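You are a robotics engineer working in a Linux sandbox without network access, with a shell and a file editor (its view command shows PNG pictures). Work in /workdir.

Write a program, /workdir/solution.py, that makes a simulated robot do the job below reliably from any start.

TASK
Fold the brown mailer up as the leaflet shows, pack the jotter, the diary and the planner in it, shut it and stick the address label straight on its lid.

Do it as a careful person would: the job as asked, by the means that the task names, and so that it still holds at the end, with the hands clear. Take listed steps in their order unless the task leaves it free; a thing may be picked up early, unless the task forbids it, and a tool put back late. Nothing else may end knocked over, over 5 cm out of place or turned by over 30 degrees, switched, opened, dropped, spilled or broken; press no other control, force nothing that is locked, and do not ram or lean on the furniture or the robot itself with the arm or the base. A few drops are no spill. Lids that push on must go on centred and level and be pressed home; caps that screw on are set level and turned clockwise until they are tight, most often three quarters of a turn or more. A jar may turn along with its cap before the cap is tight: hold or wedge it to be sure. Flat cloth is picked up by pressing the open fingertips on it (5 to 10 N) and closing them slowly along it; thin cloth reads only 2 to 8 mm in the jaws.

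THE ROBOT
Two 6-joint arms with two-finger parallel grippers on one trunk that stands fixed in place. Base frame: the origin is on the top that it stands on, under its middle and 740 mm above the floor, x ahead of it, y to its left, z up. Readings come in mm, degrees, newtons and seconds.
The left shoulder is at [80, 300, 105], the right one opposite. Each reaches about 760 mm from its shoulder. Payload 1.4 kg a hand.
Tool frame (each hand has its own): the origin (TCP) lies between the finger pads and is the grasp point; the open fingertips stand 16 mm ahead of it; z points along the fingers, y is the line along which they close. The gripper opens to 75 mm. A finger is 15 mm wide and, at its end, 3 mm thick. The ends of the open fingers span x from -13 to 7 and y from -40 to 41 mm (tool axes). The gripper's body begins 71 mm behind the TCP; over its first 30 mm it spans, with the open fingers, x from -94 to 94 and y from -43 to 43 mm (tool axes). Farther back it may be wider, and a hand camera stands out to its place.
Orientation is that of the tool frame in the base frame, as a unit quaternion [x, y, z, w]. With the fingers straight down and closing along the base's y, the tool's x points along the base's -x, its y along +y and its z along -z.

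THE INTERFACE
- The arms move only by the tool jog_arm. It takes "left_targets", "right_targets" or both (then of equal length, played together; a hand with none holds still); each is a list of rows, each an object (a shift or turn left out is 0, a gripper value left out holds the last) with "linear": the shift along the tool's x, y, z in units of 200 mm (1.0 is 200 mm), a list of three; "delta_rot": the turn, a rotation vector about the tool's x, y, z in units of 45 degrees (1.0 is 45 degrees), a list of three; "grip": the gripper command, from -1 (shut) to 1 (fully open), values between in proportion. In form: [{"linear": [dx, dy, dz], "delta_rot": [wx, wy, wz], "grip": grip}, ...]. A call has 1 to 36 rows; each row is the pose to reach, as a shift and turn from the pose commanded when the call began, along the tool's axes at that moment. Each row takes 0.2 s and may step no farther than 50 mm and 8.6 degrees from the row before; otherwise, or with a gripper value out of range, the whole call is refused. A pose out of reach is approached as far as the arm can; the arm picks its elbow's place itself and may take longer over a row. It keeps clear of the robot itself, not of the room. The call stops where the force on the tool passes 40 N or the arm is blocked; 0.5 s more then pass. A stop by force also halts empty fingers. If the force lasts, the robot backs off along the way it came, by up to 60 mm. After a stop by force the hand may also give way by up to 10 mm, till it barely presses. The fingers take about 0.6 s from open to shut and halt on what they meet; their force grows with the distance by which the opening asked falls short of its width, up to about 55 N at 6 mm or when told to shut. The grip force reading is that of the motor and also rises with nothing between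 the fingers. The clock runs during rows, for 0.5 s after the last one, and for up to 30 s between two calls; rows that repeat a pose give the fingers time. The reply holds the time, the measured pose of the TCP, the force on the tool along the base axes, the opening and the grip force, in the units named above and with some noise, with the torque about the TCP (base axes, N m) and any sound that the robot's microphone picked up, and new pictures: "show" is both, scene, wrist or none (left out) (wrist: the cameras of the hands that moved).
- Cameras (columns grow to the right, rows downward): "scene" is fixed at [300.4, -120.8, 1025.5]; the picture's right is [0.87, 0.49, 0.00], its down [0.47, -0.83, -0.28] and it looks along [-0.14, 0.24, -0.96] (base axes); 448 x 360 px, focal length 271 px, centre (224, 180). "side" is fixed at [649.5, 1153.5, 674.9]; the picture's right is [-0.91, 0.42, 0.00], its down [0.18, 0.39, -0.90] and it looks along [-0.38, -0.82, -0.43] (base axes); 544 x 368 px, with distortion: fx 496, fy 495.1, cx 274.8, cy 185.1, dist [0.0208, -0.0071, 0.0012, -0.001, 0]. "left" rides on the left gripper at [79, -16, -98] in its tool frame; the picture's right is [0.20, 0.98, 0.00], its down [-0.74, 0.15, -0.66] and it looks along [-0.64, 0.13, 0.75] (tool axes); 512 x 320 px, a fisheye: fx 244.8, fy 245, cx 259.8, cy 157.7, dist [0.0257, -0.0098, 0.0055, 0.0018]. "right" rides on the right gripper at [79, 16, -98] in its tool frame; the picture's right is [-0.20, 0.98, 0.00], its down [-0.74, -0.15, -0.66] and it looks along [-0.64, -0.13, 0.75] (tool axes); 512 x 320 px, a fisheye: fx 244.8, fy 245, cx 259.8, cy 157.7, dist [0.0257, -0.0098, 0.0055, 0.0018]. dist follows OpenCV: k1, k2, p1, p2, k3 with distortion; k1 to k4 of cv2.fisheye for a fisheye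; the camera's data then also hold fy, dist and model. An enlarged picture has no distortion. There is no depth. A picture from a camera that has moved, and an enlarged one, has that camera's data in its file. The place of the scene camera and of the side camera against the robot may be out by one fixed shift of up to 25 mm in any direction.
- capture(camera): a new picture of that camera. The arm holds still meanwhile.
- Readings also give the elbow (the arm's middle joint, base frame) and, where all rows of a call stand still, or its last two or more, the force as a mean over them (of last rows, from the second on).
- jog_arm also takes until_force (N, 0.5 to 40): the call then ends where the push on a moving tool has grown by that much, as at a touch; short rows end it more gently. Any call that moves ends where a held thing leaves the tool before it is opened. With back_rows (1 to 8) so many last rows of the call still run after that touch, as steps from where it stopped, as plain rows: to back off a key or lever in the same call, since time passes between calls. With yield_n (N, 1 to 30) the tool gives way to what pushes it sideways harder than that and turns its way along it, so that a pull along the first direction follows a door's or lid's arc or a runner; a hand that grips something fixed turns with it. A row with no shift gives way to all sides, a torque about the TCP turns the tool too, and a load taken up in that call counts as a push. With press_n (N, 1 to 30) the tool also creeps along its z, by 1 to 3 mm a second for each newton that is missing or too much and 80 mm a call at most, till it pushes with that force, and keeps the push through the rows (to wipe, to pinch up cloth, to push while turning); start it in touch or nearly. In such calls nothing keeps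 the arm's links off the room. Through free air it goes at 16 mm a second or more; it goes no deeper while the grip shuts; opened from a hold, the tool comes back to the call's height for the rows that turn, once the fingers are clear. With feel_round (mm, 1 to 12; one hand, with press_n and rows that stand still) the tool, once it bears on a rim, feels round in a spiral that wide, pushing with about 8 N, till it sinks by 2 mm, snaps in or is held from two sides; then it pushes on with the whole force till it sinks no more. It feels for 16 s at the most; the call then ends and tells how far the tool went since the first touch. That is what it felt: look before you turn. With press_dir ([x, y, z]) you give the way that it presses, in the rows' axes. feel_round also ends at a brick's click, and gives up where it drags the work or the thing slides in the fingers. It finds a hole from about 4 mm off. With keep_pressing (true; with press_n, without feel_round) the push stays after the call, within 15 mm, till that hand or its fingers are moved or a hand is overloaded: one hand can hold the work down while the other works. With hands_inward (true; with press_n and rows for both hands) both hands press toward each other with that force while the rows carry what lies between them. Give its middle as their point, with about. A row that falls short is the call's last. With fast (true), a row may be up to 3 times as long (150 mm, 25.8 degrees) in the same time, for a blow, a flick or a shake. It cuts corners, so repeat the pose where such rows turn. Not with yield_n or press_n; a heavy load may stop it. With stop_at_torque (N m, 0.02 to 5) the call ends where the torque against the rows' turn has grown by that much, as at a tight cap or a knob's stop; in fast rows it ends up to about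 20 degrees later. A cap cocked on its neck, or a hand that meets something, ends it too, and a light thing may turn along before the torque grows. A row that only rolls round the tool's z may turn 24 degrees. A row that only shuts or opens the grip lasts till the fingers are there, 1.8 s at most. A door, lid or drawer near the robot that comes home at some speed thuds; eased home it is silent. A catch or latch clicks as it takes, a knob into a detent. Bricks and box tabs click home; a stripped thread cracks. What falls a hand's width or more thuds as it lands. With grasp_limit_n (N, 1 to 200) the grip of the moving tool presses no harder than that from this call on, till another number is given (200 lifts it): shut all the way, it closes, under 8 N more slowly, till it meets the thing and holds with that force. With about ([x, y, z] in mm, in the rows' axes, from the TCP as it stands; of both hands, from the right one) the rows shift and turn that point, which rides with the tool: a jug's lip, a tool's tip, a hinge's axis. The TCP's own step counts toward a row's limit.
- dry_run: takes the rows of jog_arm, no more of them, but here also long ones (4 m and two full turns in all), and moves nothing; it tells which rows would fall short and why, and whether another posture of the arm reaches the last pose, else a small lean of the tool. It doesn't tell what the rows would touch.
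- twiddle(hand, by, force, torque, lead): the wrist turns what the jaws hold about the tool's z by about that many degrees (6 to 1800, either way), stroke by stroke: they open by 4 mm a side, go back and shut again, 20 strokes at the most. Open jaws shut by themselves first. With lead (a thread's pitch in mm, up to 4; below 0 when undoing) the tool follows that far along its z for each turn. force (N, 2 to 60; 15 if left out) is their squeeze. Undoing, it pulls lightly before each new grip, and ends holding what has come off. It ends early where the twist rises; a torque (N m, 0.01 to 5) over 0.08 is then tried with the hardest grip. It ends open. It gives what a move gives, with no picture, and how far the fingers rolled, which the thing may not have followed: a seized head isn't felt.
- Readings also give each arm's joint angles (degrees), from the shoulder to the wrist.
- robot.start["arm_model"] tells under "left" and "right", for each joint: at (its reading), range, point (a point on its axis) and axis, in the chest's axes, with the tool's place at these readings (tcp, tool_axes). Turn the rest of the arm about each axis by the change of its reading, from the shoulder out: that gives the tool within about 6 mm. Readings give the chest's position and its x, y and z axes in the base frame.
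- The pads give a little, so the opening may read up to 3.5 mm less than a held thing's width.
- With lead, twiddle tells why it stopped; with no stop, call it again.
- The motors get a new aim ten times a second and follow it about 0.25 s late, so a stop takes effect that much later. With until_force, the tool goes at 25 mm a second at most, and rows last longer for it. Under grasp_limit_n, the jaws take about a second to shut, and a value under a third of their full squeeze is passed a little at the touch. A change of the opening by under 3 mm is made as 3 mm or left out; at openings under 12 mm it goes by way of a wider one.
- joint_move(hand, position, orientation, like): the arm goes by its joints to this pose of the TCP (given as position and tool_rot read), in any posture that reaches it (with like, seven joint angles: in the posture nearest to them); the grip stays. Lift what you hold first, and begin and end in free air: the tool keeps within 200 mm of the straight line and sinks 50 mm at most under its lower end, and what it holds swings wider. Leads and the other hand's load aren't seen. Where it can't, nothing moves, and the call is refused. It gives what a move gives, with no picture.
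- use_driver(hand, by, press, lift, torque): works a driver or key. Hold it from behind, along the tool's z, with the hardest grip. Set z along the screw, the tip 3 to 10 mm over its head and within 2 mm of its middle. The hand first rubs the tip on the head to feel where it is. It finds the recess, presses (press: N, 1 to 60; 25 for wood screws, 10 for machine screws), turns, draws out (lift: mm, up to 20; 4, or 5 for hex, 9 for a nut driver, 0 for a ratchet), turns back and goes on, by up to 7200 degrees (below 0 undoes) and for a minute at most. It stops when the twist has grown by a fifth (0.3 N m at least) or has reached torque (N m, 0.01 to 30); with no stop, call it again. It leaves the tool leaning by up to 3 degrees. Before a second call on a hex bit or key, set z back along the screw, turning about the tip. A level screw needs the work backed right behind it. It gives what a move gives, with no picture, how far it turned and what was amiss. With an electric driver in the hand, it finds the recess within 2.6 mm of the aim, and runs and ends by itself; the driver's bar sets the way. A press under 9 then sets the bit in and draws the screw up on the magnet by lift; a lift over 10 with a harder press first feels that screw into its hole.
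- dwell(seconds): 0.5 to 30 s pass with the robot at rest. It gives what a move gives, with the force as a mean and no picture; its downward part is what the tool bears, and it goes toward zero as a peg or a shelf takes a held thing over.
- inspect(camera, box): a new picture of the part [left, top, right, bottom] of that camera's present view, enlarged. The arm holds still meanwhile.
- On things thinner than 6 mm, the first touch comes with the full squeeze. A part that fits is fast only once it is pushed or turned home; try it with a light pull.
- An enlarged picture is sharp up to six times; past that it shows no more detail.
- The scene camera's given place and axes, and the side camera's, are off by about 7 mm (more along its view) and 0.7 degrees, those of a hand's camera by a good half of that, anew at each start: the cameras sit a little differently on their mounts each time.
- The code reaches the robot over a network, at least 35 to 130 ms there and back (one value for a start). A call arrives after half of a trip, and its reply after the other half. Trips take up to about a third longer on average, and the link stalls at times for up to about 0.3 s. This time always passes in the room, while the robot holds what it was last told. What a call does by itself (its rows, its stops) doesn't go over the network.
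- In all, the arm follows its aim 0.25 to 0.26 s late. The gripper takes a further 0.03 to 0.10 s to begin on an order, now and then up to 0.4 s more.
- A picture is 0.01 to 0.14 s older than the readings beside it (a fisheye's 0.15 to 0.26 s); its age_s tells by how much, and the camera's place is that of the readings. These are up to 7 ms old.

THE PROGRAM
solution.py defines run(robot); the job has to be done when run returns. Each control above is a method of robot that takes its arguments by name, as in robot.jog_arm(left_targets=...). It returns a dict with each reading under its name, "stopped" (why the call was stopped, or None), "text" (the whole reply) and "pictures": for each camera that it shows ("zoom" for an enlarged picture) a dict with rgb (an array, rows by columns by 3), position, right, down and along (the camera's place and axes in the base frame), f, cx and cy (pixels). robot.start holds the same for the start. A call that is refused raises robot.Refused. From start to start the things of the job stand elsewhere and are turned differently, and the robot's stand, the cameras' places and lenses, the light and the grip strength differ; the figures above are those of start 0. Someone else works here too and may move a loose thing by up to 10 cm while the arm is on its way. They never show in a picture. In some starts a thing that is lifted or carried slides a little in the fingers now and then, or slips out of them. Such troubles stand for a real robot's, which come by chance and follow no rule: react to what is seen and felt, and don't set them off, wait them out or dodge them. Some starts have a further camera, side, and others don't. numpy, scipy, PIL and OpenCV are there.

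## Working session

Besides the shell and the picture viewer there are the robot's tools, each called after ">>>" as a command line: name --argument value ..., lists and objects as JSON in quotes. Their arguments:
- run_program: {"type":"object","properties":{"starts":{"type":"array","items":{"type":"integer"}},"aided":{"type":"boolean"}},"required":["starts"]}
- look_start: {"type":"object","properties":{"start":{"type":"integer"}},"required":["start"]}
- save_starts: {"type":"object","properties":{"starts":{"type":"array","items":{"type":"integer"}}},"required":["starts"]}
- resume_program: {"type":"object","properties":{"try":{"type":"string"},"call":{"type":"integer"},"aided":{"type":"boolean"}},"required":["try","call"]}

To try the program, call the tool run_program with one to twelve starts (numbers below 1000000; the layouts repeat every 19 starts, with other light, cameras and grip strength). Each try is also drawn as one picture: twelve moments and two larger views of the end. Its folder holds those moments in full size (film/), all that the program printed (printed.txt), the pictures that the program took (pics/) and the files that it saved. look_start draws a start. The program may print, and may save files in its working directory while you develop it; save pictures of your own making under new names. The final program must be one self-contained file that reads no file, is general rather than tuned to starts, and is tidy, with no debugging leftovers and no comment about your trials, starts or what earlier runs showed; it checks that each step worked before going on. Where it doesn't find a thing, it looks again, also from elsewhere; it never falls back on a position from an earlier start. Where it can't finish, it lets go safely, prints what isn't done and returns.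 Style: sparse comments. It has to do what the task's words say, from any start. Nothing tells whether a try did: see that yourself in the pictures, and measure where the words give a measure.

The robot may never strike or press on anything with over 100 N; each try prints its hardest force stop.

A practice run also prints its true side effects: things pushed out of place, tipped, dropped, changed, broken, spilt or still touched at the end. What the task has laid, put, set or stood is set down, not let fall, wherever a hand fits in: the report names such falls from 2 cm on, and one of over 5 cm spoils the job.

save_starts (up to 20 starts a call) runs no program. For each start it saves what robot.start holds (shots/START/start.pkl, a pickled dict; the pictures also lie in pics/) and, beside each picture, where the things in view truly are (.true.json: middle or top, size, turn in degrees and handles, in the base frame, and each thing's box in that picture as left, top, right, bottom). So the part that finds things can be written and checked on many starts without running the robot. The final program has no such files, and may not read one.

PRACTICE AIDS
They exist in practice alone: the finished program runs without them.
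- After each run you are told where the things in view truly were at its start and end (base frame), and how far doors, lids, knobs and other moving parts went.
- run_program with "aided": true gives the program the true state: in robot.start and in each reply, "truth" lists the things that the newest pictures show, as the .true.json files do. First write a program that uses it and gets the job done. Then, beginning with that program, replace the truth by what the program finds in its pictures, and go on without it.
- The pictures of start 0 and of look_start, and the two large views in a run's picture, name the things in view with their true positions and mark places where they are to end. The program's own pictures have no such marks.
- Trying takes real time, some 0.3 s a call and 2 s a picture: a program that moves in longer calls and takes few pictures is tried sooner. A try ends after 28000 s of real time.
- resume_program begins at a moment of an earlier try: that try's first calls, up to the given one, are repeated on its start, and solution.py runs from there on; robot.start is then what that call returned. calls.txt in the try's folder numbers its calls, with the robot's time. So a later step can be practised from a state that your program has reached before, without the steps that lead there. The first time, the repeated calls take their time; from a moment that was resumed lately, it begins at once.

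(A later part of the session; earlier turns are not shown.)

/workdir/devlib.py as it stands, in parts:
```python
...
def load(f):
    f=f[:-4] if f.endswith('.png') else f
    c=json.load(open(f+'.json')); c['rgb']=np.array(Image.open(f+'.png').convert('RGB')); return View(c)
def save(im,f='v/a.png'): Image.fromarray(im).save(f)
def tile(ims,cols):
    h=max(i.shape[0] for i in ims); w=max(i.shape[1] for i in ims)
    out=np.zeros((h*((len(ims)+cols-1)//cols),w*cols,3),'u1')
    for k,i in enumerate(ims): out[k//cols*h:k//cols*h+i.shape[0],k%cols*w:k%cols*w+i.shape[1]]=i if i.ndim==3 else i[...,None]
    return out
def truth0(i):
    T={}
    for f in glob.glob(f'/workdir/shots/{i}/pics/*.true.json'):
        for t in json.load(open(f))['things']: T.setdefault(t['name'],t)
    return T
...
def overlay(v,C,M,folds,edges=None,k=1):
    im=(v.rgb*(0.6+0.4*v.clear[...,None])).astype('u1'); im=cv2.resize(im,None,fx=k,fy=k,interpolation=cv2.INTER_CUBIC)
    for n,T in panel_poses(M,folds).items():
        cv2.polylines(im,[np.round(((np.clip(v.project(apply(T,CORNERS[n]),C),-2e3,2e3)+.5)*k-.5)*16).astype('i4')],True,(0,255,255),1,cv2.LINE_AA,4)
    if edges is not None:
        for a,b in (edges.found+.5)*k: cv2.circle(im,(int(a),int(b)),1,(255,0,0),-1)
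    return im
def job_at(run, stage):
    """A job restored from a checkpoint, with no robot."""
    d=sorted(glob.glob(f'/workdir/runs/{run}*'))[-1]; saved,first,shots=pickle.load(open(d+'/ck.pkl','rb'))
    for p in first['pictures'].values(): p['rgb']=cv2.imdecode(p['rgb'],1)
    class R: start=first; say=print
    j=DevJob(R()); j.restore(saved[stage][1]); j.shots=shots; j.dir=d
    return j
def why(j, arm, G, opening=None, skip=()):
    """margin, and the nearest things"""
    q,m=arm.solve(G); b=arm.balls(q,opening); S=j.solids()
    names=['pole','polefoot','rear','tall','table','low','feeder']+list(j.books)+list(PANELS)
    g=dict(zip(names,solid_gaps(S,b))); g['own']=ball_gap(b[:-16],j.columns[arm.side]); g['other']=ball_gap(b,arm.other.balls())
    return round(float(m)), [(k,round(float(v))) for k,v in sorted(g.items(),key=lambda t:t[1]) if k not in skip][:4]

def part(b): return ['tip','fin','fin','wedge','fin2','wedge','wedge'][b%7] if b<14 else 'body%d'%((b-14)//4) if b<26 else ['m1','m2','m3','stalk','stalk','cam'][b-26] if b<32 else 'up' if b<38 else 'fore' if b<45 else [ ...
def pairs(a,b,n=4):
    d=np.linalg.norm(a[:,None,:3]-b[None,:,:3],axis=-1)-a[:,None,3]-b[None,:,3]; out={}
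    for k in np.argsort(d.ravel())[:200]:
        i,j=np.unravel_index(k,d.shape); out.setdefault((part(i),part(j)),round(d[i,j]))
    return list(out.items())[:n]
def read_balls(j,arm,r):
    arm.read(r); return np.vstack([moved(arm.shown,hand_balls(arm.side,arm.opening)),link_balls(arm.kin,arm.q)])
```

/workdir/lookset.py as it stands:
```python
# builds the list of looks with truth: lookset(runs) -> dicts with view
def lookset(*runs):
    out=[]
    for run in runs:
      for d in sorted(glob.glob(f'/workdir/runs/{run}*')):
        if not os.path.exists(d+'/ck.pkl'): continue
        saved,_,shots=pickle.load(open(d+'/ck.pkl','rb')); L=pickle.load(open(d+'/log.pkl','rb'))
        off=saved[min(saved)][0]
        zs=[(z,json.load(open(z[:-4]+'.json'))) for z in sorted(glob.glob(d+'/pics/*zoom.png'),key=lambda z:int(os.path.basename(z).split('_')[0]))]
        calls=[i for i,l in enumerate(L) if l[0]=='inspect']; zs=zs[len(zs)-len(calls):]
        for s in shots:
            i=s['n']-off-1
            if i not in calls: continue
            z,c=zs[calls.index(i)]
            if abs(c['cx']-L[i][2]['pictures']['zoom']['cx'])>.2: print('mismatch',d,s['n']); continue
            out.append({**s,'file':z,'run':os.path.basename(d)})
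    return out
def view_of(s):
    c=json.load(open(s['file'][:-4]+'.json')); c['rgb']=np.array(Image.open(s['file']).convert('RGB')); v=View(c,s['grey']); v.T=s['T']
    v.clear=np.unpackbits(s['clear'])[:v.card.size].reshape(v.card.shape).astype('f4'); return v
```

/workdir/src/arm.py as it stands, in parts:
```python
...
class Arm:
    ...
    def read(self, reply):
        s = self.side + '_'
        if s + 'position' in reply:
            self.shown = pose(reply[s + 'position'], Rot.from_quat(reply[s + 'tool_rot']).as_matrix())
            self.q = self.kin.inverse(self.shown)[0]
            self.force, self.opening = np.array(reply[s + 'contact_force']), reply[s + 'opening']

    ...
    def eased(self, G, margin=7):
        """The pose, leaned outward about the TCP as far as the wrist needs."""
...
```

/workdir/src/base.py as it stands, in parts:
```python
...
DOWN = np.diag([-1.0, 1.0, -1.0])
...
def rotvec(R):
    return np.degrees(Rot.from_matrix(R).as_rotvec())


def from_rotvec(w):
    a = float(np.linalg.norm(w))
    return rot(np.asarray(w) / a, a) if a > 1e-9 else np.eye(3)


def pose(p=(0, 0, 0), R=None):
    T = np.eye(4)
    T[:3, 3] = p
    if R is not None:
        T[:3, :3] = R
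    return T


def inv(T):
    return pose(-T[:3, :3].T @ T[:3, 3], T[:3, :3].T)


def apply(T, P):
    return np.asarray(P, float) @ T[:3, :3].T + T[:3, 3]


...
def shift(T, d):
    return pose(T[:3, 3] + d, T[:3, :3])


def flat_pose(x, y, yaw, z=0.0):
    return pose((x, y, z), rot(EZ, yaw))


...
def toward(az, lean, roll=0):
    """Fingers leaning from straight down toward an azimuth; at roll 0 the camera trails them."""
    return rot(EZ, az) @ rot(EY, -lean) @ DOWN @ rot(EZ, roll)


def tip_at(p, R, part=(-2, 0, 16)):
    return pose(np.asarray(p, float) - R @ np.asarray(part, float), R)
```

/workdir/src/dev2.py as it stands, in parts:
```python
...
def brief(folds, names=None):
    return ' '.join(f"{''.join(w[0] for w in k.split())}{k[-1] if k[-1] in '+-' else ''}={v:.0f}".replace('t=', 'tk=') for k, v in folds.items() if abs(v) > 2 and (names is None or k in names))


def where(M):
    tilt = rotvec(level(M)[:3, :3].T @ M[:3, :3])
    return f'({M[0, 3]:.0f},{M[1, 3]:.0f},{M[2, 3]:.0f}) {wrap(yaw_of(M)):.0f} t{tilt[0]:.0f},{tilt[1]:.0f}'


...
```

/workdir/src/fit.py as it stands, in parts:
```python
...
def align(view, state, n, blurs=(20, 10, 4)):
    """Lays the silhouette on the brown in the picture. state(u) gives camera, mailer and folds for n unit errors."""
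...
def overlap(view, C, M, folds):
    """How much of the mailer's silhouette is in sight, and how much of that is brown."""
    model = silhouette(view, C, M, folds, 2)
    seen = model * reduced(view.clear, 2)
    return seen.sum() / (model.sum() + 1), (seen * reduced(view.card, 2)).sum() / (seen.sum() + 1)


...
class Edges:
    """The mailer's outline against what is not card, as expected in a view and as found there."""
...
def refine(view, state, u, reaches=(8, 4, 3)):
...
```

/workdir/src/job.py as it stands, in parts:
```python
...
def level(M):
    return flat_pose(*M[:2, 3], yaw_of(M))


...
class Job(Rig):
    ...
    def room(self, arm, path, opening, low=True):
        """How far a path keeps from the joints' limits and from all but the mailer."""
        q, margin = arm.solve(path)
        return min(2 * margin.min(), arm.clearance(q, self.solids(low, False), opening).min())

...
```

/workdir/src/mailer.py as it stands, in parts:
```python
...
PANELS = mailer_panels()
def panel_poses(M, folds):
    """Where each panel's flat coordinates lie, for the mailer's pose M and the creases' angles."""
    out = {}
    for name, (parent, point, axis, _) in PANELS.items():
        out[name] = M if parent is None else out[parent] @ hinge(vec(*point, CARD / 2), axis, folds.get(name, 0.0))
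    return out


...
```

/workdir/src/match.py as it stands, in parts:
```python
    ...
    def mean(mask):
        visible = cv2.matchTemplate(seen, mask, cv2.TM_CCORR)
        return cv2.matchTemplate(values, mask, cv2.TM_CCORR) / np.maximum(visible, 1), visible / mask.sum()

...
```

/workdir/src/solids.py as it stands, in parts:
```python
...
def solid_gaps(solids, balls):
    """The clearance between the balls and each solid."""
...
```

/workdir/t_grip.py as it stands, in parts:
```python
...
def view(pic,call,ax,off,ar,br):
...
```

View /workdir/v/a.png

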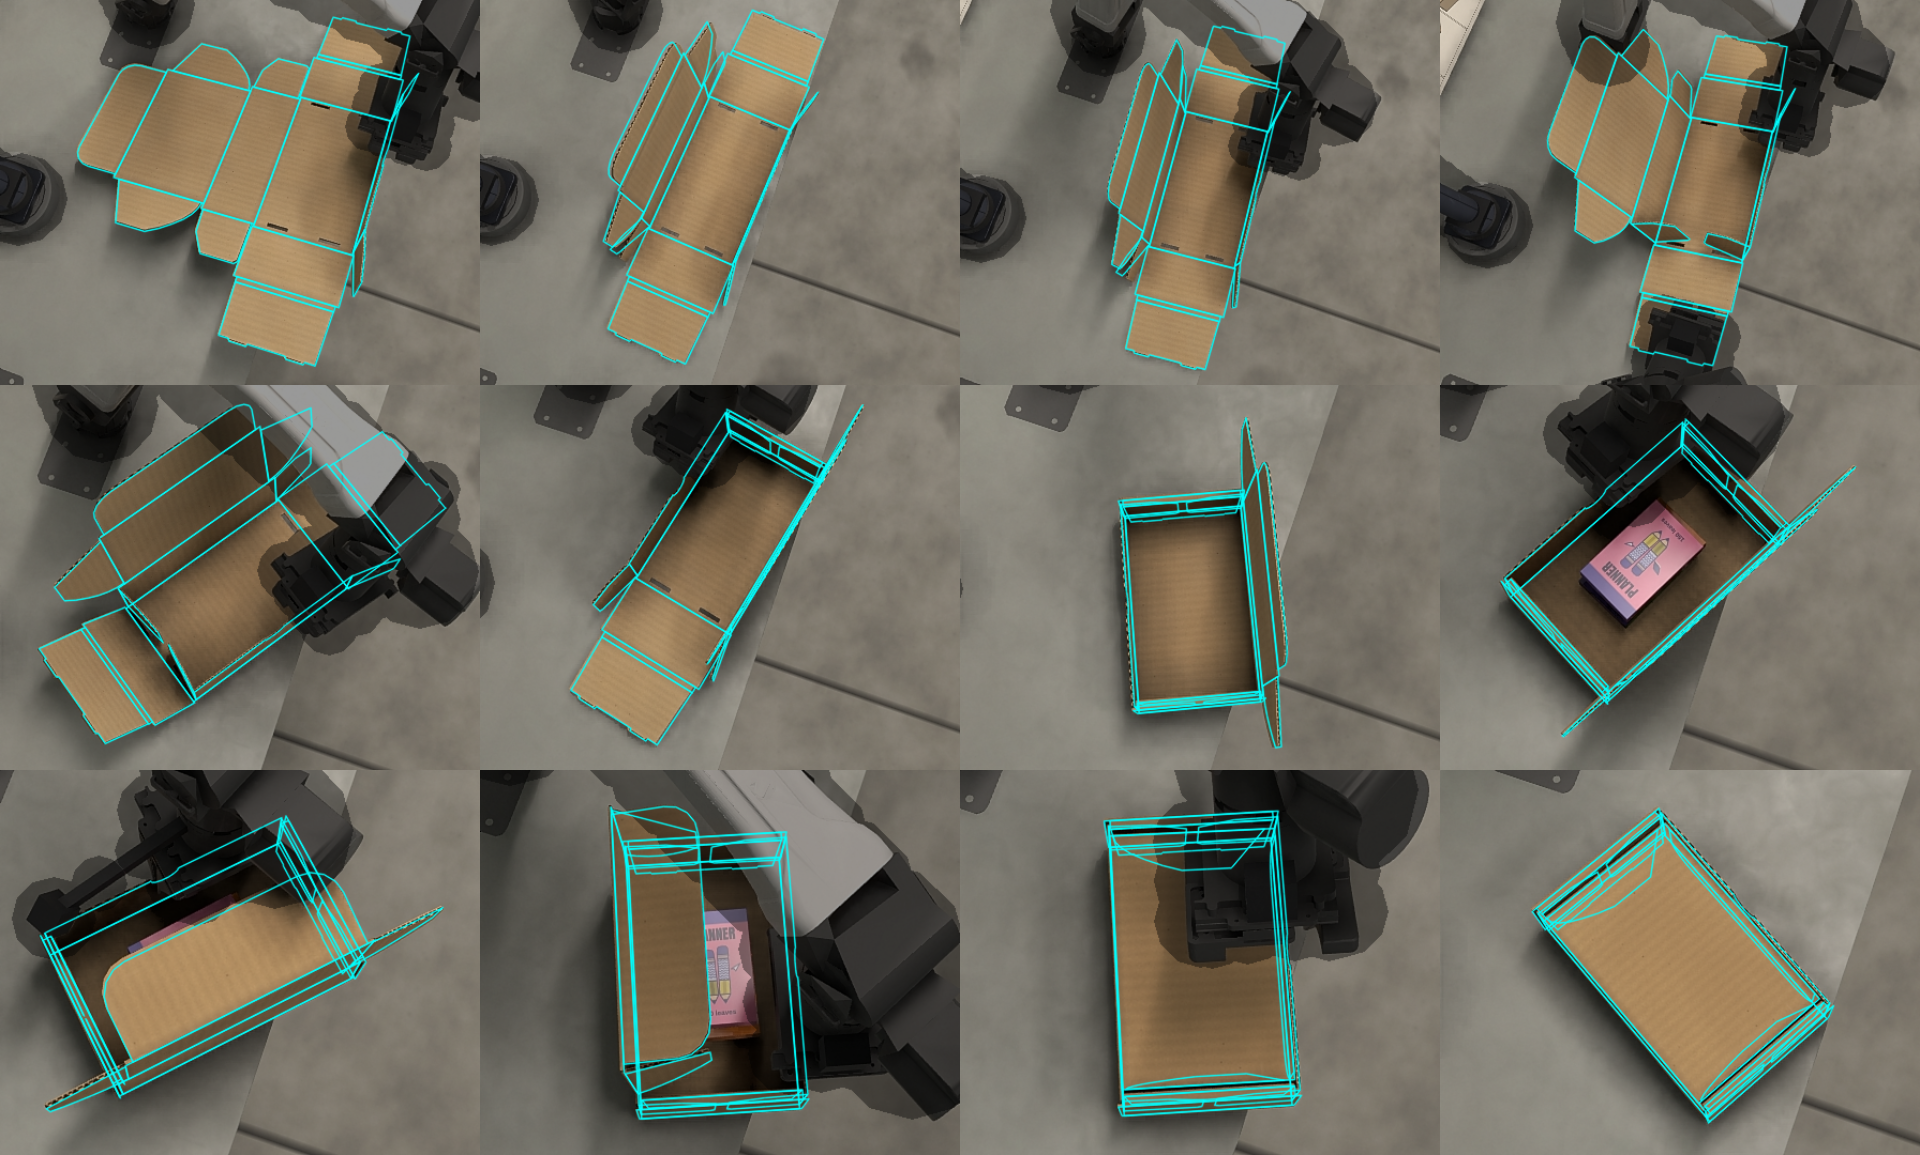

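```bash
cd /workdir && cat >> src/fit.py <<'E'


def fit_mailer(view, M, folds, slack, loose):
    """The mailer's pose and folds in a picture. slack (six figures) and loose (by crease) tell how far they may be out."""
    spread = np.r_[slack, list(loose.values())]
    start = np.array([folds.get(name, 0.0) for name in loose])
    coarse = np.flatnonzero(spread > 4)

    def state(u):
        d = u * spread
        return view.T, M @ pose(d[:3], from_rotvec(d[3:6])), {**folds, **dict(zip(loose, start + d[6:]))}

    spreading = np.eye(len(spread))[:, coarse]
    u = spreading @ align(view, lambda v: state(spreading @ v), len(coarse), (20, 10, 4) if slack[0] > 20 else (8, 4))
    u, edges = refine(view, state, u)
    return *state(u)[1:], edges
E
cat > t_look.py <<'E'
exec(open('/workdir/devlib.py').read()); exec(open('/workdir/lookset.py').read())
import time
from multiprocessing import Pool
cv2.setNumThreads(1)
PTS={'base':[(59,98,0),(-59,-98,0),(59,-98,0),(-59,98,0)],'front':[(104,70,0),(104,-70,0)],'back':[(-124,95,0),(-124,-95,0)],'lid':[(-239,87,0),(-239,-87,0)],'back ear-':[(-103,-133,0)],'tuck':[(-277,73,0)]}
def err(M,f,s):
    A,B=panel_poses(M,f),panel_poses(s['M'],s['folds'])
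    return {k:np.linalg.norm((apply(A[k],p)-apply(B[k],p)),axis=1).max() for k,p in PTS.items()}
def one(s):
    v=view_of(s); M,f=s['before']; t=time.time()
    r=np.random.default_rng(s['n']); f={k:a+(r.normal()*2 if a>20 or k=='lid' else 0) for k,a in f.items()}
    if not s['tilted']: M=level(M)
    flat=s['stage']=='slide_blank'
    loose={n:15 if n in s['free'] else 3.5 for n in PANELS if n!='base' and not flat}
    for g in '+-':
        if f.get('inner'+g,0)>60:
            for n in ('outer','top','inner','front ear','back ear'): loose.pop(n+g)
            loose.update(front=1.5,back=1.5)
        elif not flat:
            loose.pop('top'+g); loose.pop('inner'+g)
    slack=(60,60,.01,.01,.01,12) if flat else (15,15,6,4,5,6) if s['tilted'] else (15,15,.5,.3,.7,6)
    M,f,e=fit_mailer(v,M,f,slack,loose)
    return M,f,e.good,e.expected,err(M,f,s),time.time()-t,overlap(v,v.T,M,f)
if __name__=='__main__':
    S=lookset(*os.environ['R'].split()); lim=float(os.environ.get('LIM',0))
    with Pool(2) as p: out=p.map(one,S)
    for s,(M,f,g,x,e,t,o) in zip(S,out):
        if max(e.values())>lim: print(s['run'][:3],s['n'],s['stage'][:14],','.join(s['free'])[:14],f'{g}/{x} o{o[0]:.1f},{o[1]:.2f}',' '.join(f'{v:.0f}' for v in e.values()),where(inv(s['M'])@M),brief({k:f[k]-s['folds'].get(k,0) for k in f if abs(f[k]-s['folds'].get(k,0))>4 and k in s['names']}))
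    print(len(S),np.mean([o[5] for o in out]),{k:np.percentile([o[4][k] for o in out],[50,90]) for k in PTS})
E
R=074_start15 python3 t_look.py
```

```text
074 78 slide_blank  305/309 o0.8,0.98 1 1 1 1 1 1 (-0,-0,-0) -0 t-0,0 
074 83 slide_blank  240/243 o0.5,0.98 1 1 1 2 2 2 (-0,0,-0) -0 t0,0 
074 88 slide_blank  257/262 o0.5,0.98 1 1 1 2 1 1 (-0,-0,-0) -0 t0,-0 
074 97 slide_blank  331/339 o1.0,0.98 1 1 1 1 1 1 (-0,-0,-0) -0 t0,0 
074 102 slide_blank  316/319 o0.6,0.97 1 1 1 1 1 1 (-1,-0,-0) -0 t-0,-0 
074 115 set_front front 326/332 o0.9,0.98 2 2 2 2 2 1 (-1,-1,-0) -0 t-0,0 
074 125 raise_back front 260/302 o0.9,0.99 5 5 6 5 4 5 (-0,-2,4) -0 t1,0 fe+=14 fe-=16
074 137 raise_back back 255/262 o0.9,0.99 3 4 7 6 12 4 (-1,-1,1) -0 t-0,0 f=-6 fe-=-7 be-=25
074 144 hold_for[-1] front,back,lid 329/377 o1.0,0.97 2 2 10 5 5 5 (1,-0,-1) -0 t-0,-0 o-=7
074 151 fold_ear[-1, ' back,lid 228/262 o0.8,0.98 1 2 7 2 4 2 (-0,-0,-0) -0 t-0,-0 o+=4 be+=18 b=6 l=-9
074 156 fold_ear[-1, ' back ear- 91/145 o0.5,0.95 30 29 15 9 83 9 (-28,2,-0) 1 t0,-0 b=14 be-=-203 l=-8
074 160 fold_ear[-1, ' back ear- 224/229 o0.8,0.99 1 1 0 2 5 1 (-0,0,-0) 0 t0,-0 be-=-8
074 161 fold_ear[-1, ' back,lid 224/229 o0.8,0.99 1 1 0 1 2 1 (-0,0,-0) 0 t-0,0 
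074 165 fold_ear[-1, ' front ear- 190/203 o0.6,0.98 1 2 0 2 1 1 (-1,0,-0) -0 t0,0 fe-=-175
074 169 fold_ear[-1, ' front ear- 223/226 o0.7,0.99 1 2 1 2 2 1 (-0,0,-0) -0 t0,-0 fe-=-5
074 171 raise_flap[-1]  229/301 o0.8,0.99 11 5 12 12 10 13 (1,-3,6) -0 t0,4 f=7
074 177 raise_flap[-1] outer- 272/277 o0.9,0.99 3 3 2 3 3 1 (-0,1,-1) -0 t0,0 
074 179 right_back[-1] back,lid 273/278 o0.9,0.99 2 2 1 3 2 2 (-1,0,-0) -0 t0,-0 
074 182 right_back[-1] back,lid 258/298 o0.7,0.98 5 2 6 8 4 7 (0,0,-3) 1 t-0,-2 w-=-11
074 184 right_back[-1] back,lid 278/286 o0.9,0.99 1 2 1 2 1 1 (-0,0,-0) -0 t0,0 
074 188 right_back[-1] front 224/227 o0.7,0.99 2 2 1 1 3 1 (-1,-1,-0) -0 t-0,0 
074 192 roll_side[-1] outer- 221/222 o0.7,0.99 2 2 2 1 2 1 (-0,-1,-0) -1 t-0,0 
074 205 roll_side[-1] back,lid 95/96 o0.3,0.96 1 1 4 1 6 1 (-0,0,-0) -0 t0,-0 fe-=13 be-=7 l=-5
074 206 hold_for[1] front,back,lid 94/97 o0.3,0.96 1 2 1 1 1 1 (-0,1,-0) -0 t0,0 
074 216 fold_ear[1, 'b back,lid 201/276 o0.9,0.98 7 1 7 7 7 6 (2,-0,-3) -0 t0,-3 
074 221 fold_ear[1, 'b back ear+ 241/271 o0.5,0.96 5 2 6 6 4 5 (1,1,-3) -0 t0,-2 be+=-171
074 225 fold_ear[1, 'b back ear+ 333/349 o0.8,0.98 5 1 6 5 3 5 (2,-0,-3) 0 t0,-2 i-=4 l=4
074 226 fold_ear[1, 'f back,lid 258/285 o0.8,0.98 4 1 6 5 3 4 (1,1,-3) -0 t0,-1 t-=4 l=5
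074 230 fold_ear[1, 'f front ear+ 257/290 o0.4,0.94 6 1 6 6 5 6 (1,0,-3) 0 t0,-2 fe+=-178 be+=-10 be-=-4
074 234 fold_ear[1, 'f front ear+ 325/368 o0.8,0.98 5 1 5 5 3 5 (1,-1,-2) 0 t0,-2 fe+=-7
074 236 raise_flap[1]  220/231 o0.9,0.98 6 2 6 6 7 4 (1,2,-2) -0 t1,-1 
074 242 raise_flap[1] outer+ 202/236 o0.9,0.99 2 2 1 2 1 2 (1,-1,-0) -0 t-0,0 
074 244 right_back[1] back,lid 190/257 o0.9,0.99 2 2 2 1 2 1 (2,-1,-1) 0 t-0,0 i-=5
074 247 right_back[1] back,lid 254/288 o0.8,0.99 5 1 6 5 3 5 (1,-1,-2) -0 t-0,-2 l=6 w+=-6
074 249 right_back[1] back,lid 329/361 o0.9,0.99 4 2 6 5 3 5 (1,-0,-2) -0 t-1,-1 b=-4 l=9 w+=5
074 251 right_back[1] front 324/376 o0.9,0.98 1 1 2 3 1 3 (0,0,-0) -0 t-0,-0 
074 255 roll_side[1] outer+ 312/324 o0.9,0.99 1 1 3 1 3 2 (1,-0,-0) -0 t0,-0 i-=-4 l=4
074 267 roll_side[1] back,lid 240/273 o0.3,0.95 3 1 5 3 4 1 (-1,1,-0) -1 t0,-0 fe+=9 be+=11
074 269 set_for_packin front,back,lid 317/434 o0.9,0.99 2 2 4 3 4 1 (-1,1,-0) -1 t0,-0 
074 279 pack['jotter', back,lid 284/341 o1.0,0.99 1 1 1 2 2 1 (-1,0,0) -0 t0,-0 t+=-5
074 294 pack['diary',  back,lid 228/352 o1.0,0.85 2 1 1 1 2 1 (2,-0,-0) -0 t0,-1 
074 310 pack['planner' back,lid 271/431 o1.0,0.85 7 4 2 2 3 2 (6,-1,0) -0 t0,-1 l=4
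074 325 pack['planner' back,lid 194/311 o1.0,0.84 5 2 2 3 4 2 (-4,2,-0) 0 t0,-0 f=-4 b=4
074 342 pack['planner' back,lid 239/333 o1.0,0.85 6 3 2 2 3 2 (6,-0,-0) -0 t0,-1 l=4
074 358 pack['planner' back,lid 264/377 o1.0,0.85 3 2 1 2 1 2 (3,-0,0) -0 t0,-0 
074 374 pack['planner' back,lid 309/445 o1.0,0.83 7 3 6 3 6 3 (6,1,-0) -0 t-0,-1 i+=5
074 389 pack['planner' back,lid 245/432 o1.0,0.85 7 4 2 2 3 2 (6,-1,0) -0 t0,-1 l=4
074 404 fold_tuck front,back,lid 253/329 o1.0,0.83 2 2 2 2 1 1 (1,2,-0) 0 t0,-0 
074 415 fold_tuck back,lid 319/424 o0.8,0.75 3 2 6 3 6 4 (-1,2,-0) -0 t-0,-0 l=6
074 421 fold_tuck tuck 150/206 o0.7,0.79 4 3 4 4 3 63 (2,3,-0) -0 t-0,-0 o-=-4 tk=-114
074 431 fold_wing[1] front,back,lid 266/384 o0.9,0.93 2 1 4 1 3 1 (0,1,-0) 0 t0,-0 l=6 w-=4
074 439 fold_wing[1] back,lid,wing+ 159/227 o0.7,0.97 3 5 2 1 3 1 (0,2,-0) 0 t0,0 f=-4 i-=-4
074 445 fold_wing[1] wing+ 105/193 o0.7,0.97 3 4 3 5 3 5 (1,1,-1) 0 t0,-1 t-=-4 w+=-50
074 448 fold_wing[1] wing+ 126/178 o0.7,0.97 2 2 3 1 3 8 (-0,2,-0) 0 t0,0 fe-=-5 tk=-12 w+=-124
074 452 fold_wing[1] back,lid,wing+ 160/219 o0.8,0.98 2 2 4 2 3 2 (1,2,-0) -0 t0,0 t-=4
074 460 fold_wing[-1] back,lid,wing- 136/171 o0.4,0.93 2 1 1 4 1 3 (0,-1,-0) -0 t-0,-0 
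074 466 fold_wing[-1] wing- 85/134 o0.3,0.96 16 12 13 11 13 12 (16,-0,-2) -0 t-0,-3 l=-8 w-=-48
074 469 fold_wing[-1] wing- 62/92 o0.3,0.89 17 19 17 3 17 10 (-15,-0,-0) -1 t-0,0 l=7 w-=-123 tk=7
074 473 fold_wing[-1] back,lid,wing- 161/211 o0.4,0.92 2 2 3 2 2 1 (0,-1,-0) -1 t-0,-0 t+=4
074 480 shut back,lid,tuck 163/312 o0.6,0.85 4 3 5 3 2 3 (-2,-1,-0) 1 t-0,0 
074 485 shut lid 219/345 o0.9,0.86 2 1 2 2 2 3 (1,-0,0) -0 t-0,-0 w+=-5
074 487 shut lid 187/305 o0.7,0.94 6 2 2 25 3 37 (6,-1,-0) -0 t0,-1 f=4 b=-5 l=-6 tk=-35
074 490 shut lid 244/357 o0.8,0.98 4 3 2 26 3 23 (-3,-1,-0) -1 t0,1 t-=5 l=-13
074 492 shut lid 165/297 o0.7,0.99 3 2 4 7 3 8 (-2,-1,-0) -0 t0,0 b=4 o-=-5 l=-8
074 494 shut lid 172/327 o0.6,0.98 3 2 2 15 2 19 (-2,-1,-0) 0 t0,1 l=-8 tk=21
074 497 shut lid 206/315 o0.6,0.98 2 2 2 20 2 21 (-2,-1,-0) -0 t0,1 l=-10
074 499 shut lid 217/333 o0.6,0.97 4 3 2 18 3 19 (-3,-1,-0) -0 t0,1 o+=-4 l=-9
074 501 shut lid 215/325 o0.6,0.99 2 2 2 19 3 19 (-2,-1,-0) -0 t0,0 l=-9
074 503 turn_box  209/349 o0.6,0.98 3 2 3 13 2 14 (-2,-1,-0) -0 t0,1 t-=4 l=-6 w+=-4
074 508 turn_box  237/364 o1.0,0.99 2 2 5 5 6 2 (-0,1,0) -0 t-0,-0 
074 517 lay_label  285/402 o1.0,0.99 2 1 4 16 3 16 (-1,-0,-0) -0 t-0,-0 l=-6
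71 0.20682728122657454 {'base': array([2.5, 6.6]), 'front': array([1.7, 3.7]), 'back': array([2.4, 6.8]), 'lid': array([ 2.6, 13. ]), 'back ear-': array([2.9, 6.3]), 'tuck': array([ 2.4, 16. ])}
```

```bash
cd /workdir && python3 - <<'E'
exec(open('/workdir/t_look.py').read().split("if __name__")[0])
S=lookset('074_start15')
ims=[];cards=[]
for s in S:
    if s['n'] in (310,480,216,269):
        v=view_of(s); M,f,*_=one(s); e=Edges(v,v.T,M,f,3)
        im=overlay(v,v.T,M,f,e,k=2)[::1,150:750]; ims.append(im[:,:,:]); cards.append(cv2.resize((np.clip(v.brown,0,1.3)*195).astype('u1'),None,fx=2,fy=2)[:,150:750])
save(cv2.resize(tile(ims+cards,4),None,fx=.75,fy=.75,interpolation=cv2.INTER_AREA))
E
```

```text
(no output)
```

View /workdir/v/a.png

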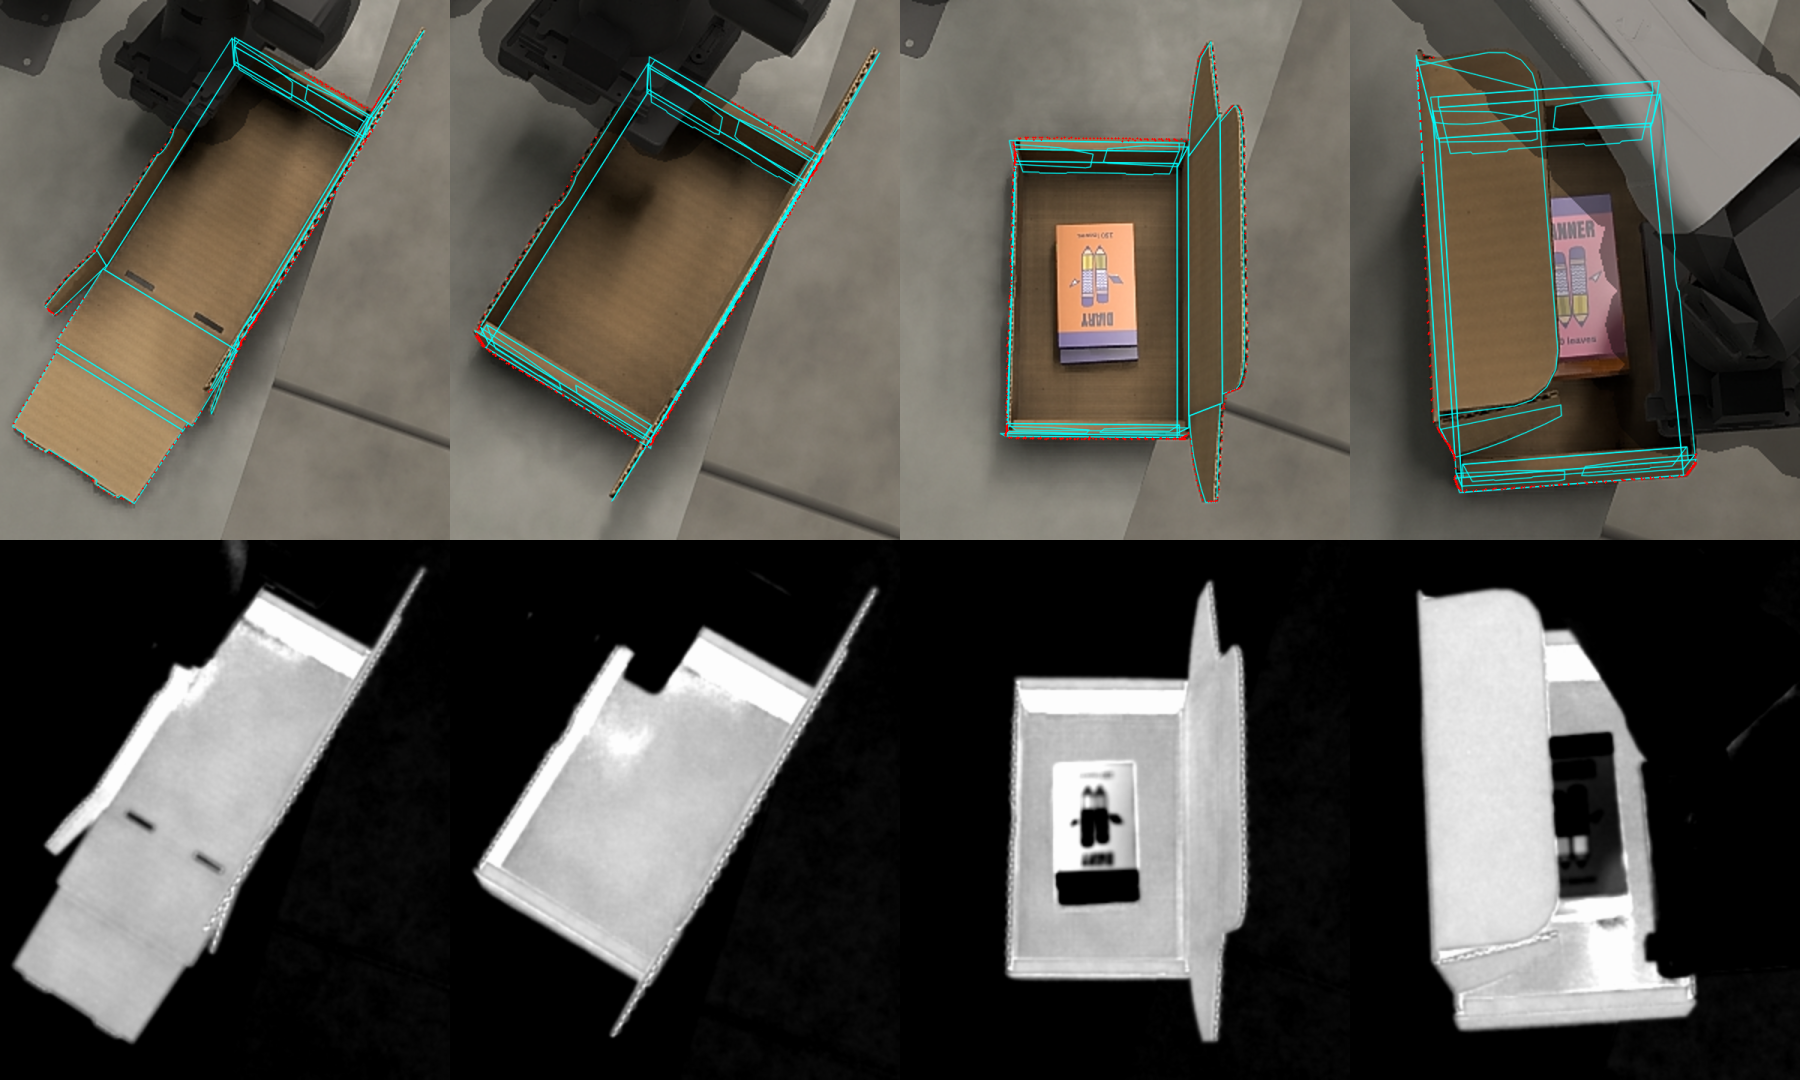

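```bash
cd /workdir && python3 - <<'E'
exec(open('/workdir/devlib.py').read())
j=job_at('074_start15',19); j.books={}
for edge in (348,398):
  j.edge=edge
  for x,y in [(edge-48,-245),(edge-48,-345),(edge-48,-445),(edge-40,-430),(edge-42,-225),(edge-42,-320),(edge-42,-415),(edge-125,-235)]:
    T=flat_pose(x,y,0); out=[]
    for az in (90,-90):
        G=T@tip_at((0,0,3),toward(az,0)); out.append((round(j.room(j.right,[G,j.right.eased(shift(G,(0,0,60)))],75,False)),why(j,j.right,G,75,('table','low'))[1][0]))
    print(edge,x,y,out)
for i in range(19):
    t=truth0(i); print(i,[(k[:8],[int(c) for c in v.get('centre',v.get('top',[0,0]))[:2]]) for k,v in t.items() if not k.startswith('brown mailer ') and 'centre' in v and 'label' not in k and 'leaf' not in k])
E
grep -A40 "stage 1 " runs/074_start8/log.txt | cut -c1-170 | grep -v " [lr] " | head -20
```

```text
348 300 -245 [(11, ('tall', 11)), (14, ('tall', 14))]
348 300 -345 [(14, ('tall', 14)), (11, ('tall', 11))]
348 300 -445 [(7, ('tall', 10)), (-1, ('tall', -1))]
348 308 -430 [(8, ('tall', 8)), (-1, ('tall', -1))]
348 306 -225 [(10, ('tall', 10)), (12, ('tall', 12))]
348 306 -320 [(12, ('tall', 12)), (11, ('tall', 11))]
348 306 -415 [(10, ('tall', 10)), (1, ('tall', 1))]
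348 223 -235 [(24, ('tall', 24)), (9, ('tall', 9))]
398 350 -245 [(41, ('tall', 41)), (45, ('tall', 45))]
398 350 -345 [(45, ('tall', 45)), (42, ('tall', 42))]
398 350 -445 [(15, ('tall', 40)), (33, ('tall', 33))]
398 358 -430 [(21, ('tall', 38)), (31, ('tall', 31))]
398 356 -225 [(38, ('tall', 38)), (42, ('tall', 42))]
398 356 -320 [(42, ('tall', 42)), (41, ('tall', 41))]
398 356 -415 [(26, ('tall', 40)), (34, ('tall', 34))]
398 273 -235 [(24, ('tall', 24)), (9, ('tall', 9))]
0 [('brown ma', [207, 160]), ('jotter', [252, -154]), ('diary', [135, -105]), ('planner', [26, -101]), ('spare ro', [208, -300]), ('rubber r', [148, -450]), ('steel co', [148, -450]), ('spindle ', [148, -450])]
1 [('brown ma', [240, 153]), ('jotter', [303, -129]), ('diary', [193, -196]), ('planner', [83, -112]), ('spare ro', [258, -350]), ('nylon sp', [198, -500]), ('rubber r', [198, -500]), ('worn rol', [198, -500])]
2 [('brown ma', [249, 128]), ('jotter', [296, -147]), ('diary', [179, -147]), ('planner', [71, -163]), ('spare ro', [258, -350]), ('rubber r', [198, -500])]
3 [('brown ma', [256, 107]), ('jotter', [296, -214]), ('diary', [177, -162]), ('planner', [56, -124]), ('spare ro', [258, -350]), ('nylon sp', [198, -500]), ('rubber r', [198, -500])]
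4 [('brown ma', [182, 125]), ('jotter', [239, -173]), ('diary', [135, -195]), ('planner', [5, -100]), ('spare ro', [208, -350]), ('nylon sp', [148, -500]), ('rubber r', [148, -500])]
5 [('brown ma', [212, 170]), ('jotter', [317, -94]), ('diary', [195, -138]), ('planner', [74, -103]), ('spare ro', [258, -300]), ('nylon sp', [198, -450]), ('rubber r', [198, -450]), ('worn rol', [198, -450]), ('steel co', [198, -450])]
6 [('brown ma', [216, 123]), ('jotter', [300, -150]), ('diary', [176, -170]), ('planner', [64, -151]), ('spare ro', [258, -350]), ('rubber r', [198, -500]), ('worn rol', [198, -500])]
7 [('brown ma', [288, 221]), ('jotter', [296, -102]), ('diary', [126, 10]), ('planner', [162, -106]), ('spare ro', [258, -300]), ('nylon sp', [198, -450])]
8 [('brown ma', [193, 184]), ('jotter', [260, -97]), ('diary', [144, -147]), ('planner', [15, -160]), ('spare ro', [208, -300]), ('nylon sp', [148, -450]), ('worn rol', [148, -450])]
9 [('brown ma', [257, 202]), ('jotter', [284, -107]), ('diary', [173, -138]), ('planner', [7, -160]), ('spare ro', [208, -300])]
10 [('brown ma', [219, 213]), ('jotter', [268, -135]), ('diary', [149, -94]), ('planner', [39, -91]), ('spare ro', [208, -300]), ('rubber r', [148, -450]), ('worn rol', [148, -450])]
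11 [('brown ma', [262, 120]), ('jotter', [304, -189]), ('diary', [186, -187]), ('planner', [99, -70]), ('spare ro', [258, -350]), ('nylon sp', [198, -500]), ('rubber r', [198, -500])]
12 [('brown ma', [265, 202]), ('jotter', [298, -125]), ('diary', [114, -23]), ('planner', [146, -182]), ('spare ro', [258, -300]), ('rubber r', [198, -450]), ('worn rol', [198, -450]), ('steel co', [198, -450])]
13 [('brown ma', [225, 146]), ('jotter', [309, -163]), ('diary', [193, -162]), ('planner', [48, -132]), ('spare ro', [258, -350]), ('worn rol', [198, -500]), ('nylon sp', [198, -500]), ('rubber r', [198, -500])]
14 [('brown ma', [283, 122]), ('jotter', [299, -169]), ('diary', [191, -157]), ('planner', [39, -104]), ('spare ro', [258, -350]), ('rubber r', [198, -500]), ('worn rol', [198, -500])]
15 [('brown ma', [234, 311]), ('jotter', [272, -33]), ('diary', [130, -33]), ('planner', [22, 116]), ('spare ro', [208, -200]), ('rubber r', [148, -350]), ('worn rol', [148, -350])]
16 [('brown ma', [215, 157]), ('jotter', [292, -185]), ('diary', [171, -195]), ('planner', [55, -119]), ('spare ro', [258, -350]), ('rubber r', [198, -500]), ('worn rol', [198, -500]), ('steel co', [198, -500])]
17 [('brown ma', [219, 159]), ('jotter', [280, -141]), ('diary', [164, -113]), ('planner', [12, -161]), ('spare ro', [208, -300]), ('rubber r', [148, -450])]
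18 [('brown ma', [234, 171]), ('jotter', [255, -159]), ('diary', [142, -140]), ('planner', [30, -107]), ('spare ro', [208, -300]), ('rubber r', [148, -450]), ('worn rol', [148, -450])]
[45] #### stage 1 clear_table
[46] # find jotter 0.73253274 (1,-1,0) 0 t0,0
[47] # find diary 0.76335305 (1,-2,0) 1 t0,0
[48] # find planner 0.61533 (5,-3,0) 0 t0,0
[50] # sight jotter 0.8602365 [-1.5, 2.5] (-1,2,0) 0 t0,0
[60] # sight diary 0.87195086 [0.0, 4.0] (1,2,0) 1 t0,0
[76] # sight planner 0.7894188 [-4.0, 0.0] (0,-3,0) 0 t0,0
[78] ! 167.6 [84, -128, 27] e [0, 1, 8] 1 F [-1, 1, 1] o 75.0 {'right hand out of re': "row 5 (row 5: the arm would meet the robot's body; short by 6.0 mm and 0.0 degrees
[81] # find planner 0.17156754 False
[83] # find planner 0.5933852 (6,-3,0) 0 t0,0
[85] # sight planner 0.7912304 [-6.5, 0.0] (-0,-3,0) 0 t0,0
```

```bash
cd /workdir && python3 - <<'E'
exec(open('/workdir/devlib.py').read())
j=job_at('074_start15',19); j.books={}
for edge in (348,398):
  j.edge=edge
  for yaw in (0,-30,30,60,90):
   row=[]
   for x,y in [(edge-50,-220),(edge-50,-315),(edge-50,-410),(edge-50,-430)]:
    T=flat_pose(x,y,yaw); out=[]
    for az in (90,-90):
        G=T@tip_at((0,0,3),toward(az,0)); out.append(round(j.room(j.right,[G,j.right.eased(shift(G,(0,0,60)))],75,False)))
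    row.append(out)
   print(edge,yaw,row)
t=truth0(0)
for k,v in t.items():
    if 'roll' in k or 'spind' in k or 'steel' in k or 'rubber' in k: print(k,{a:b for a,b in v.items() if a in('centre','size','top')})
E
grep -A60 "stage 1 " runs/074_start8/log.txt | cut -c1-150 | sed -n '28,60p'
```

```text
348 0 [[10, 14], [15, 13], [13, 4], [12, 2]]
348 -30 [[10, -25], [9, 20], [5, 12], [4, 9]]
348 30 [[15, 8], [5, 7], [-44, -2], [-53, -4]]
348 60 [[-13, 4], [-63, 2], [-114, -6], [-123, -8]]
348 90 [[-82, 7], [-113, 0], [-63, -6], [-55, -7]]
398 0 [[40, 43], [46, 44], [27, 37], [20, 35]]
398 -30 [[33, -21], [37, 20], [35, 32], [34, 32]]
398 30 [[41, 37], [3, 36], [-37, 30], [-45, 28]]
398 60 [[-22, 30], [-63, 31], [-105, 26], [-113, 24]]
398 90 [[-90, 27], [-115, 28], [-74, 25], [-66, 24]]
spare roller {'centre': [208.0, -300.0, 17.0], 'size': [32.0, 32.0, 34.0]}
rubber roller {'centre': [148.0, -450.0, 145.0], 'size': [32.0, 32.0, 34.0]}
steel collar {'centre': [148.0, -450.0, 167.0], 'size': [26.0, 25.0, 10.0]}
spindle nut {'centre': [148.0, -450.0, 191.0], 'size': [28.0, 28.0, 14.0]}
[72] r 155.2 [79, -122, 30] e [-13, -8, -4] 4 F [-3, -3, 11] o 13.6 
[73] r 156.3 [89, -117, 59] e [10, 5, -6] 4 F [1, 0, -2] o 13.7 
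[74] r 157.6 [89, -117, 59] e [10, 5, -6] 4 F [1, 0, 1] o 75.0 
[75] r 164.5 [98, -131, 80] e [0, 1, 1] 1 F [0, 0, -1] o 75.0 
[76] # sight planner 0.7894188 [-4.0, 0.0] (0,-3,0) 0 t0,0
[77] r 166.1 [83, -129, 65] e [0, 0, 1] 1 F [0, 2, 1] o 75.0 
[78] ! 167.6 [84, -128, 27] e [0, 1, 8] 1 F [-1, 1, 1] o 75.0 {'right hand out of re': "row 5 (row 5: the arm would meet the robot's body; short by 6.
[79] r 168.4 [84, -128, 27] e [0, 0, 0] 0 F [-1, 0, 2] o 75.0 
[80] r 169.5 [84, -130, 62] e [1, -2, -2] 0 F [0, 1, 0] o 75.0 
[81] # find planner 0.17156754 False
[82] r 176.7 [500, -271, 188] e [0, -1, -2] 0 F [-4, 0, -3] o 75.0 
[83] # find planner 0.5933852 (6,-3,0) 0 t0,0
[84] r 184.1 [85, -124, 79] e [-1, -1, 0] 0 F [1, 1, 1] o 75.0 
[85] # sight planner 0.7912304 [-6.5, 0.0] (-0,-3,0) 0 t0,0
[86] r 185.2 [81, -129, 65] e [-1, -1, 0] 1 F [2, 1, 1] o 75.0 
[87] ! 186.8 [81, -129, 30] e [-1, 0, 11] 1 F [0, 1, 0] o 75.0 {'right hand out of re': "row 5 (row 5: the arm would meet the robot's body; short by 1
[88] r 187.6 [81, -129, 30] e [0, 0, 0] 0 F [0, -1, 2] o 75.0 
[89] r 188.7 [82, -130, 62] e [1, -2, -2] 0 F [0, 0, -2] o 75.0 
[90] # find planner 0.17160104 False
[91] r 196.3 [502, -269, 189] e [2, 1, -1] 0 F [-5, 0, -3] o 75.0 
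[92] # find planner 0.592341 (6,-3,0) 0 t0,0
[93] l 197.9 [469, 544, 184] e [1, 0, 3] 0 F [1, 2, 1] o 13.7 
[94] l 205.6 [173, -111, 78] e [95, 9, 14] 5 F [1, -3, 1] o 13.7 
[95] l 208.2 [79, -121, 62] e [0, 0, -2] 0 F [-1, 4, -2] o 13.7 
[96] l 209.3 [78, -120, 34] e [-1, 0, 0] 0 F [0, 0, 0] o 13.7 
[97] l 213.3 [139, -90, 27] e [-11, -5, -7] 3 F [-3, -2, 7] o 13.6 
[98] l 214.5 [147, -85, 54] e [8, 4, -8] 3 F [2, -4, -1] o 13.7 
[99] l 215.7 [148, -85, 54] e [8, 5, -8] 3 F [0, 0, 0] o 74.5 
[100] l 217.5 [137, -92, 81] e [1, -1, 2] 0 F [1, -3, 0] o 74.5 
[101] l 218.4 [136, -91, 79] e [-1, 0, 0] 0 F [1, -2, 0] o 74.5 
[102] # sight planner 0.7997726 [-6.5, -4.0] (-2,-5,0) 0 t0,0
[103] l 219.4 [137, -96, 65] e [0, 2, 1] 0 F [-1, 2, 2] o 74.5 
[104] l 220.9 [138, -98, 19] e [2, 0, 0] 0 F [1, -3, 1] o 74.5 
```

```bash
cd /workdir && python3 - <<'E'
exec(open('/workdir/devlib.py').read())
j=job_at('074_start8',1); L=pickle.load(open(j.dir+'/log.pkl','rb'))
for n in (78,87):
    r=L[n][2]; a=j.right; b=read_balls(j,a,r)
    print(a.shown[:3,3], rotvec(a.shown[:3,:3]@DOWN.T), a.q, 'foot',a.kin.foot, 'shoulder', a.kin.shoulder)
    print([ (part(k),b[k][:3].round(),round(float(solid_gaps(j.feet,b[k:k+1]).min()))) for k in np.argsort([solid_gaps(j.feet,b[k:k+1]).min() for k in range(32)])[:3]])
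    g=np.hypot(b[:,0],b[:,1])-b[:,3]; print('pole',[(part(k),b[k][:3].round(),round(g[k])) for k in np.argsort(g)[:3]])
    g=np.hypot(b[:,0]-a.kin.foot[0],b[:,1]-a.kin.foot[1])-b[:,3]; print('col',[(part(k),b[k][:3].round(),round(g[k])) for k in np.argsort(g[:32])[:3]])
    print(pairs(b[:32],b[32:38]), j.room(a,[a.T],75,False))
E
```

```text
[  84.7 -135.2   30.5] [ 17.3  -5.8 145.6] [ 82.8 -23.  143.4  53.1  78.  -63. ] foot [  60.2 -300.     0. ] shoulder (20.000236536841882+104.9j)
[('fin2', array([  58., -175.,   73.]), 6), ('fin', array([  59., -169.,   51.]), 13), ('fin', array([  58., -166.,   35.]), 19)]
pole [('body0', array([ 65., -58., 119.]), 69), ('body0', array([ 45., -88., 119.]), 81), ('wedge', array([ 68., -67.,  97.]), 81)]
col [('body2', array([  60., -185.,  102.]), 97), ('fin2', array([  58., -175.,   73.]), 109), ('body1', array([  33., -167.,  110.]), 118)]
[(('body2', 'tip'), 86), (('cam', 'tip'), 99), (('body1', 'tip'), 100), (('m3', 'tip'), 103)] 10.793241500854492
[  82.5 -136.1   33.2] [ 17.5  -5.7 145.5] [ 83.4 -23.5 143.   53.9  77.9 -62.3] foot [  60.2 -300.     0. ] shoulder (20.000236536841882+104.9j)
[('fin2', array([  56., -176.,   76.]), 7), ('fin', array([  56., -170.,   54.]), 12), ('fin', array([  56., -167.,   37.]), 18)]
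pole [('body0', array([ 64., -59., 122.]), 69), ('wedge', array([ 66., -67., 100.]), 80), ('body0', array([ 44., -89., 122.]), 81)]
col [('body2', array([  58., -186.,  105.]), 96), ('fin2', array([  56., -176.,   76.]), 108), ('fin', array([  56., -170.,   54.]), 117)]
[(('body2', 'tip'), 84), (('cam', 'tip'), 97), (('body1', 'tip'), 99), (('stalk', 'tip'), 103)] 10.927143096923828
```

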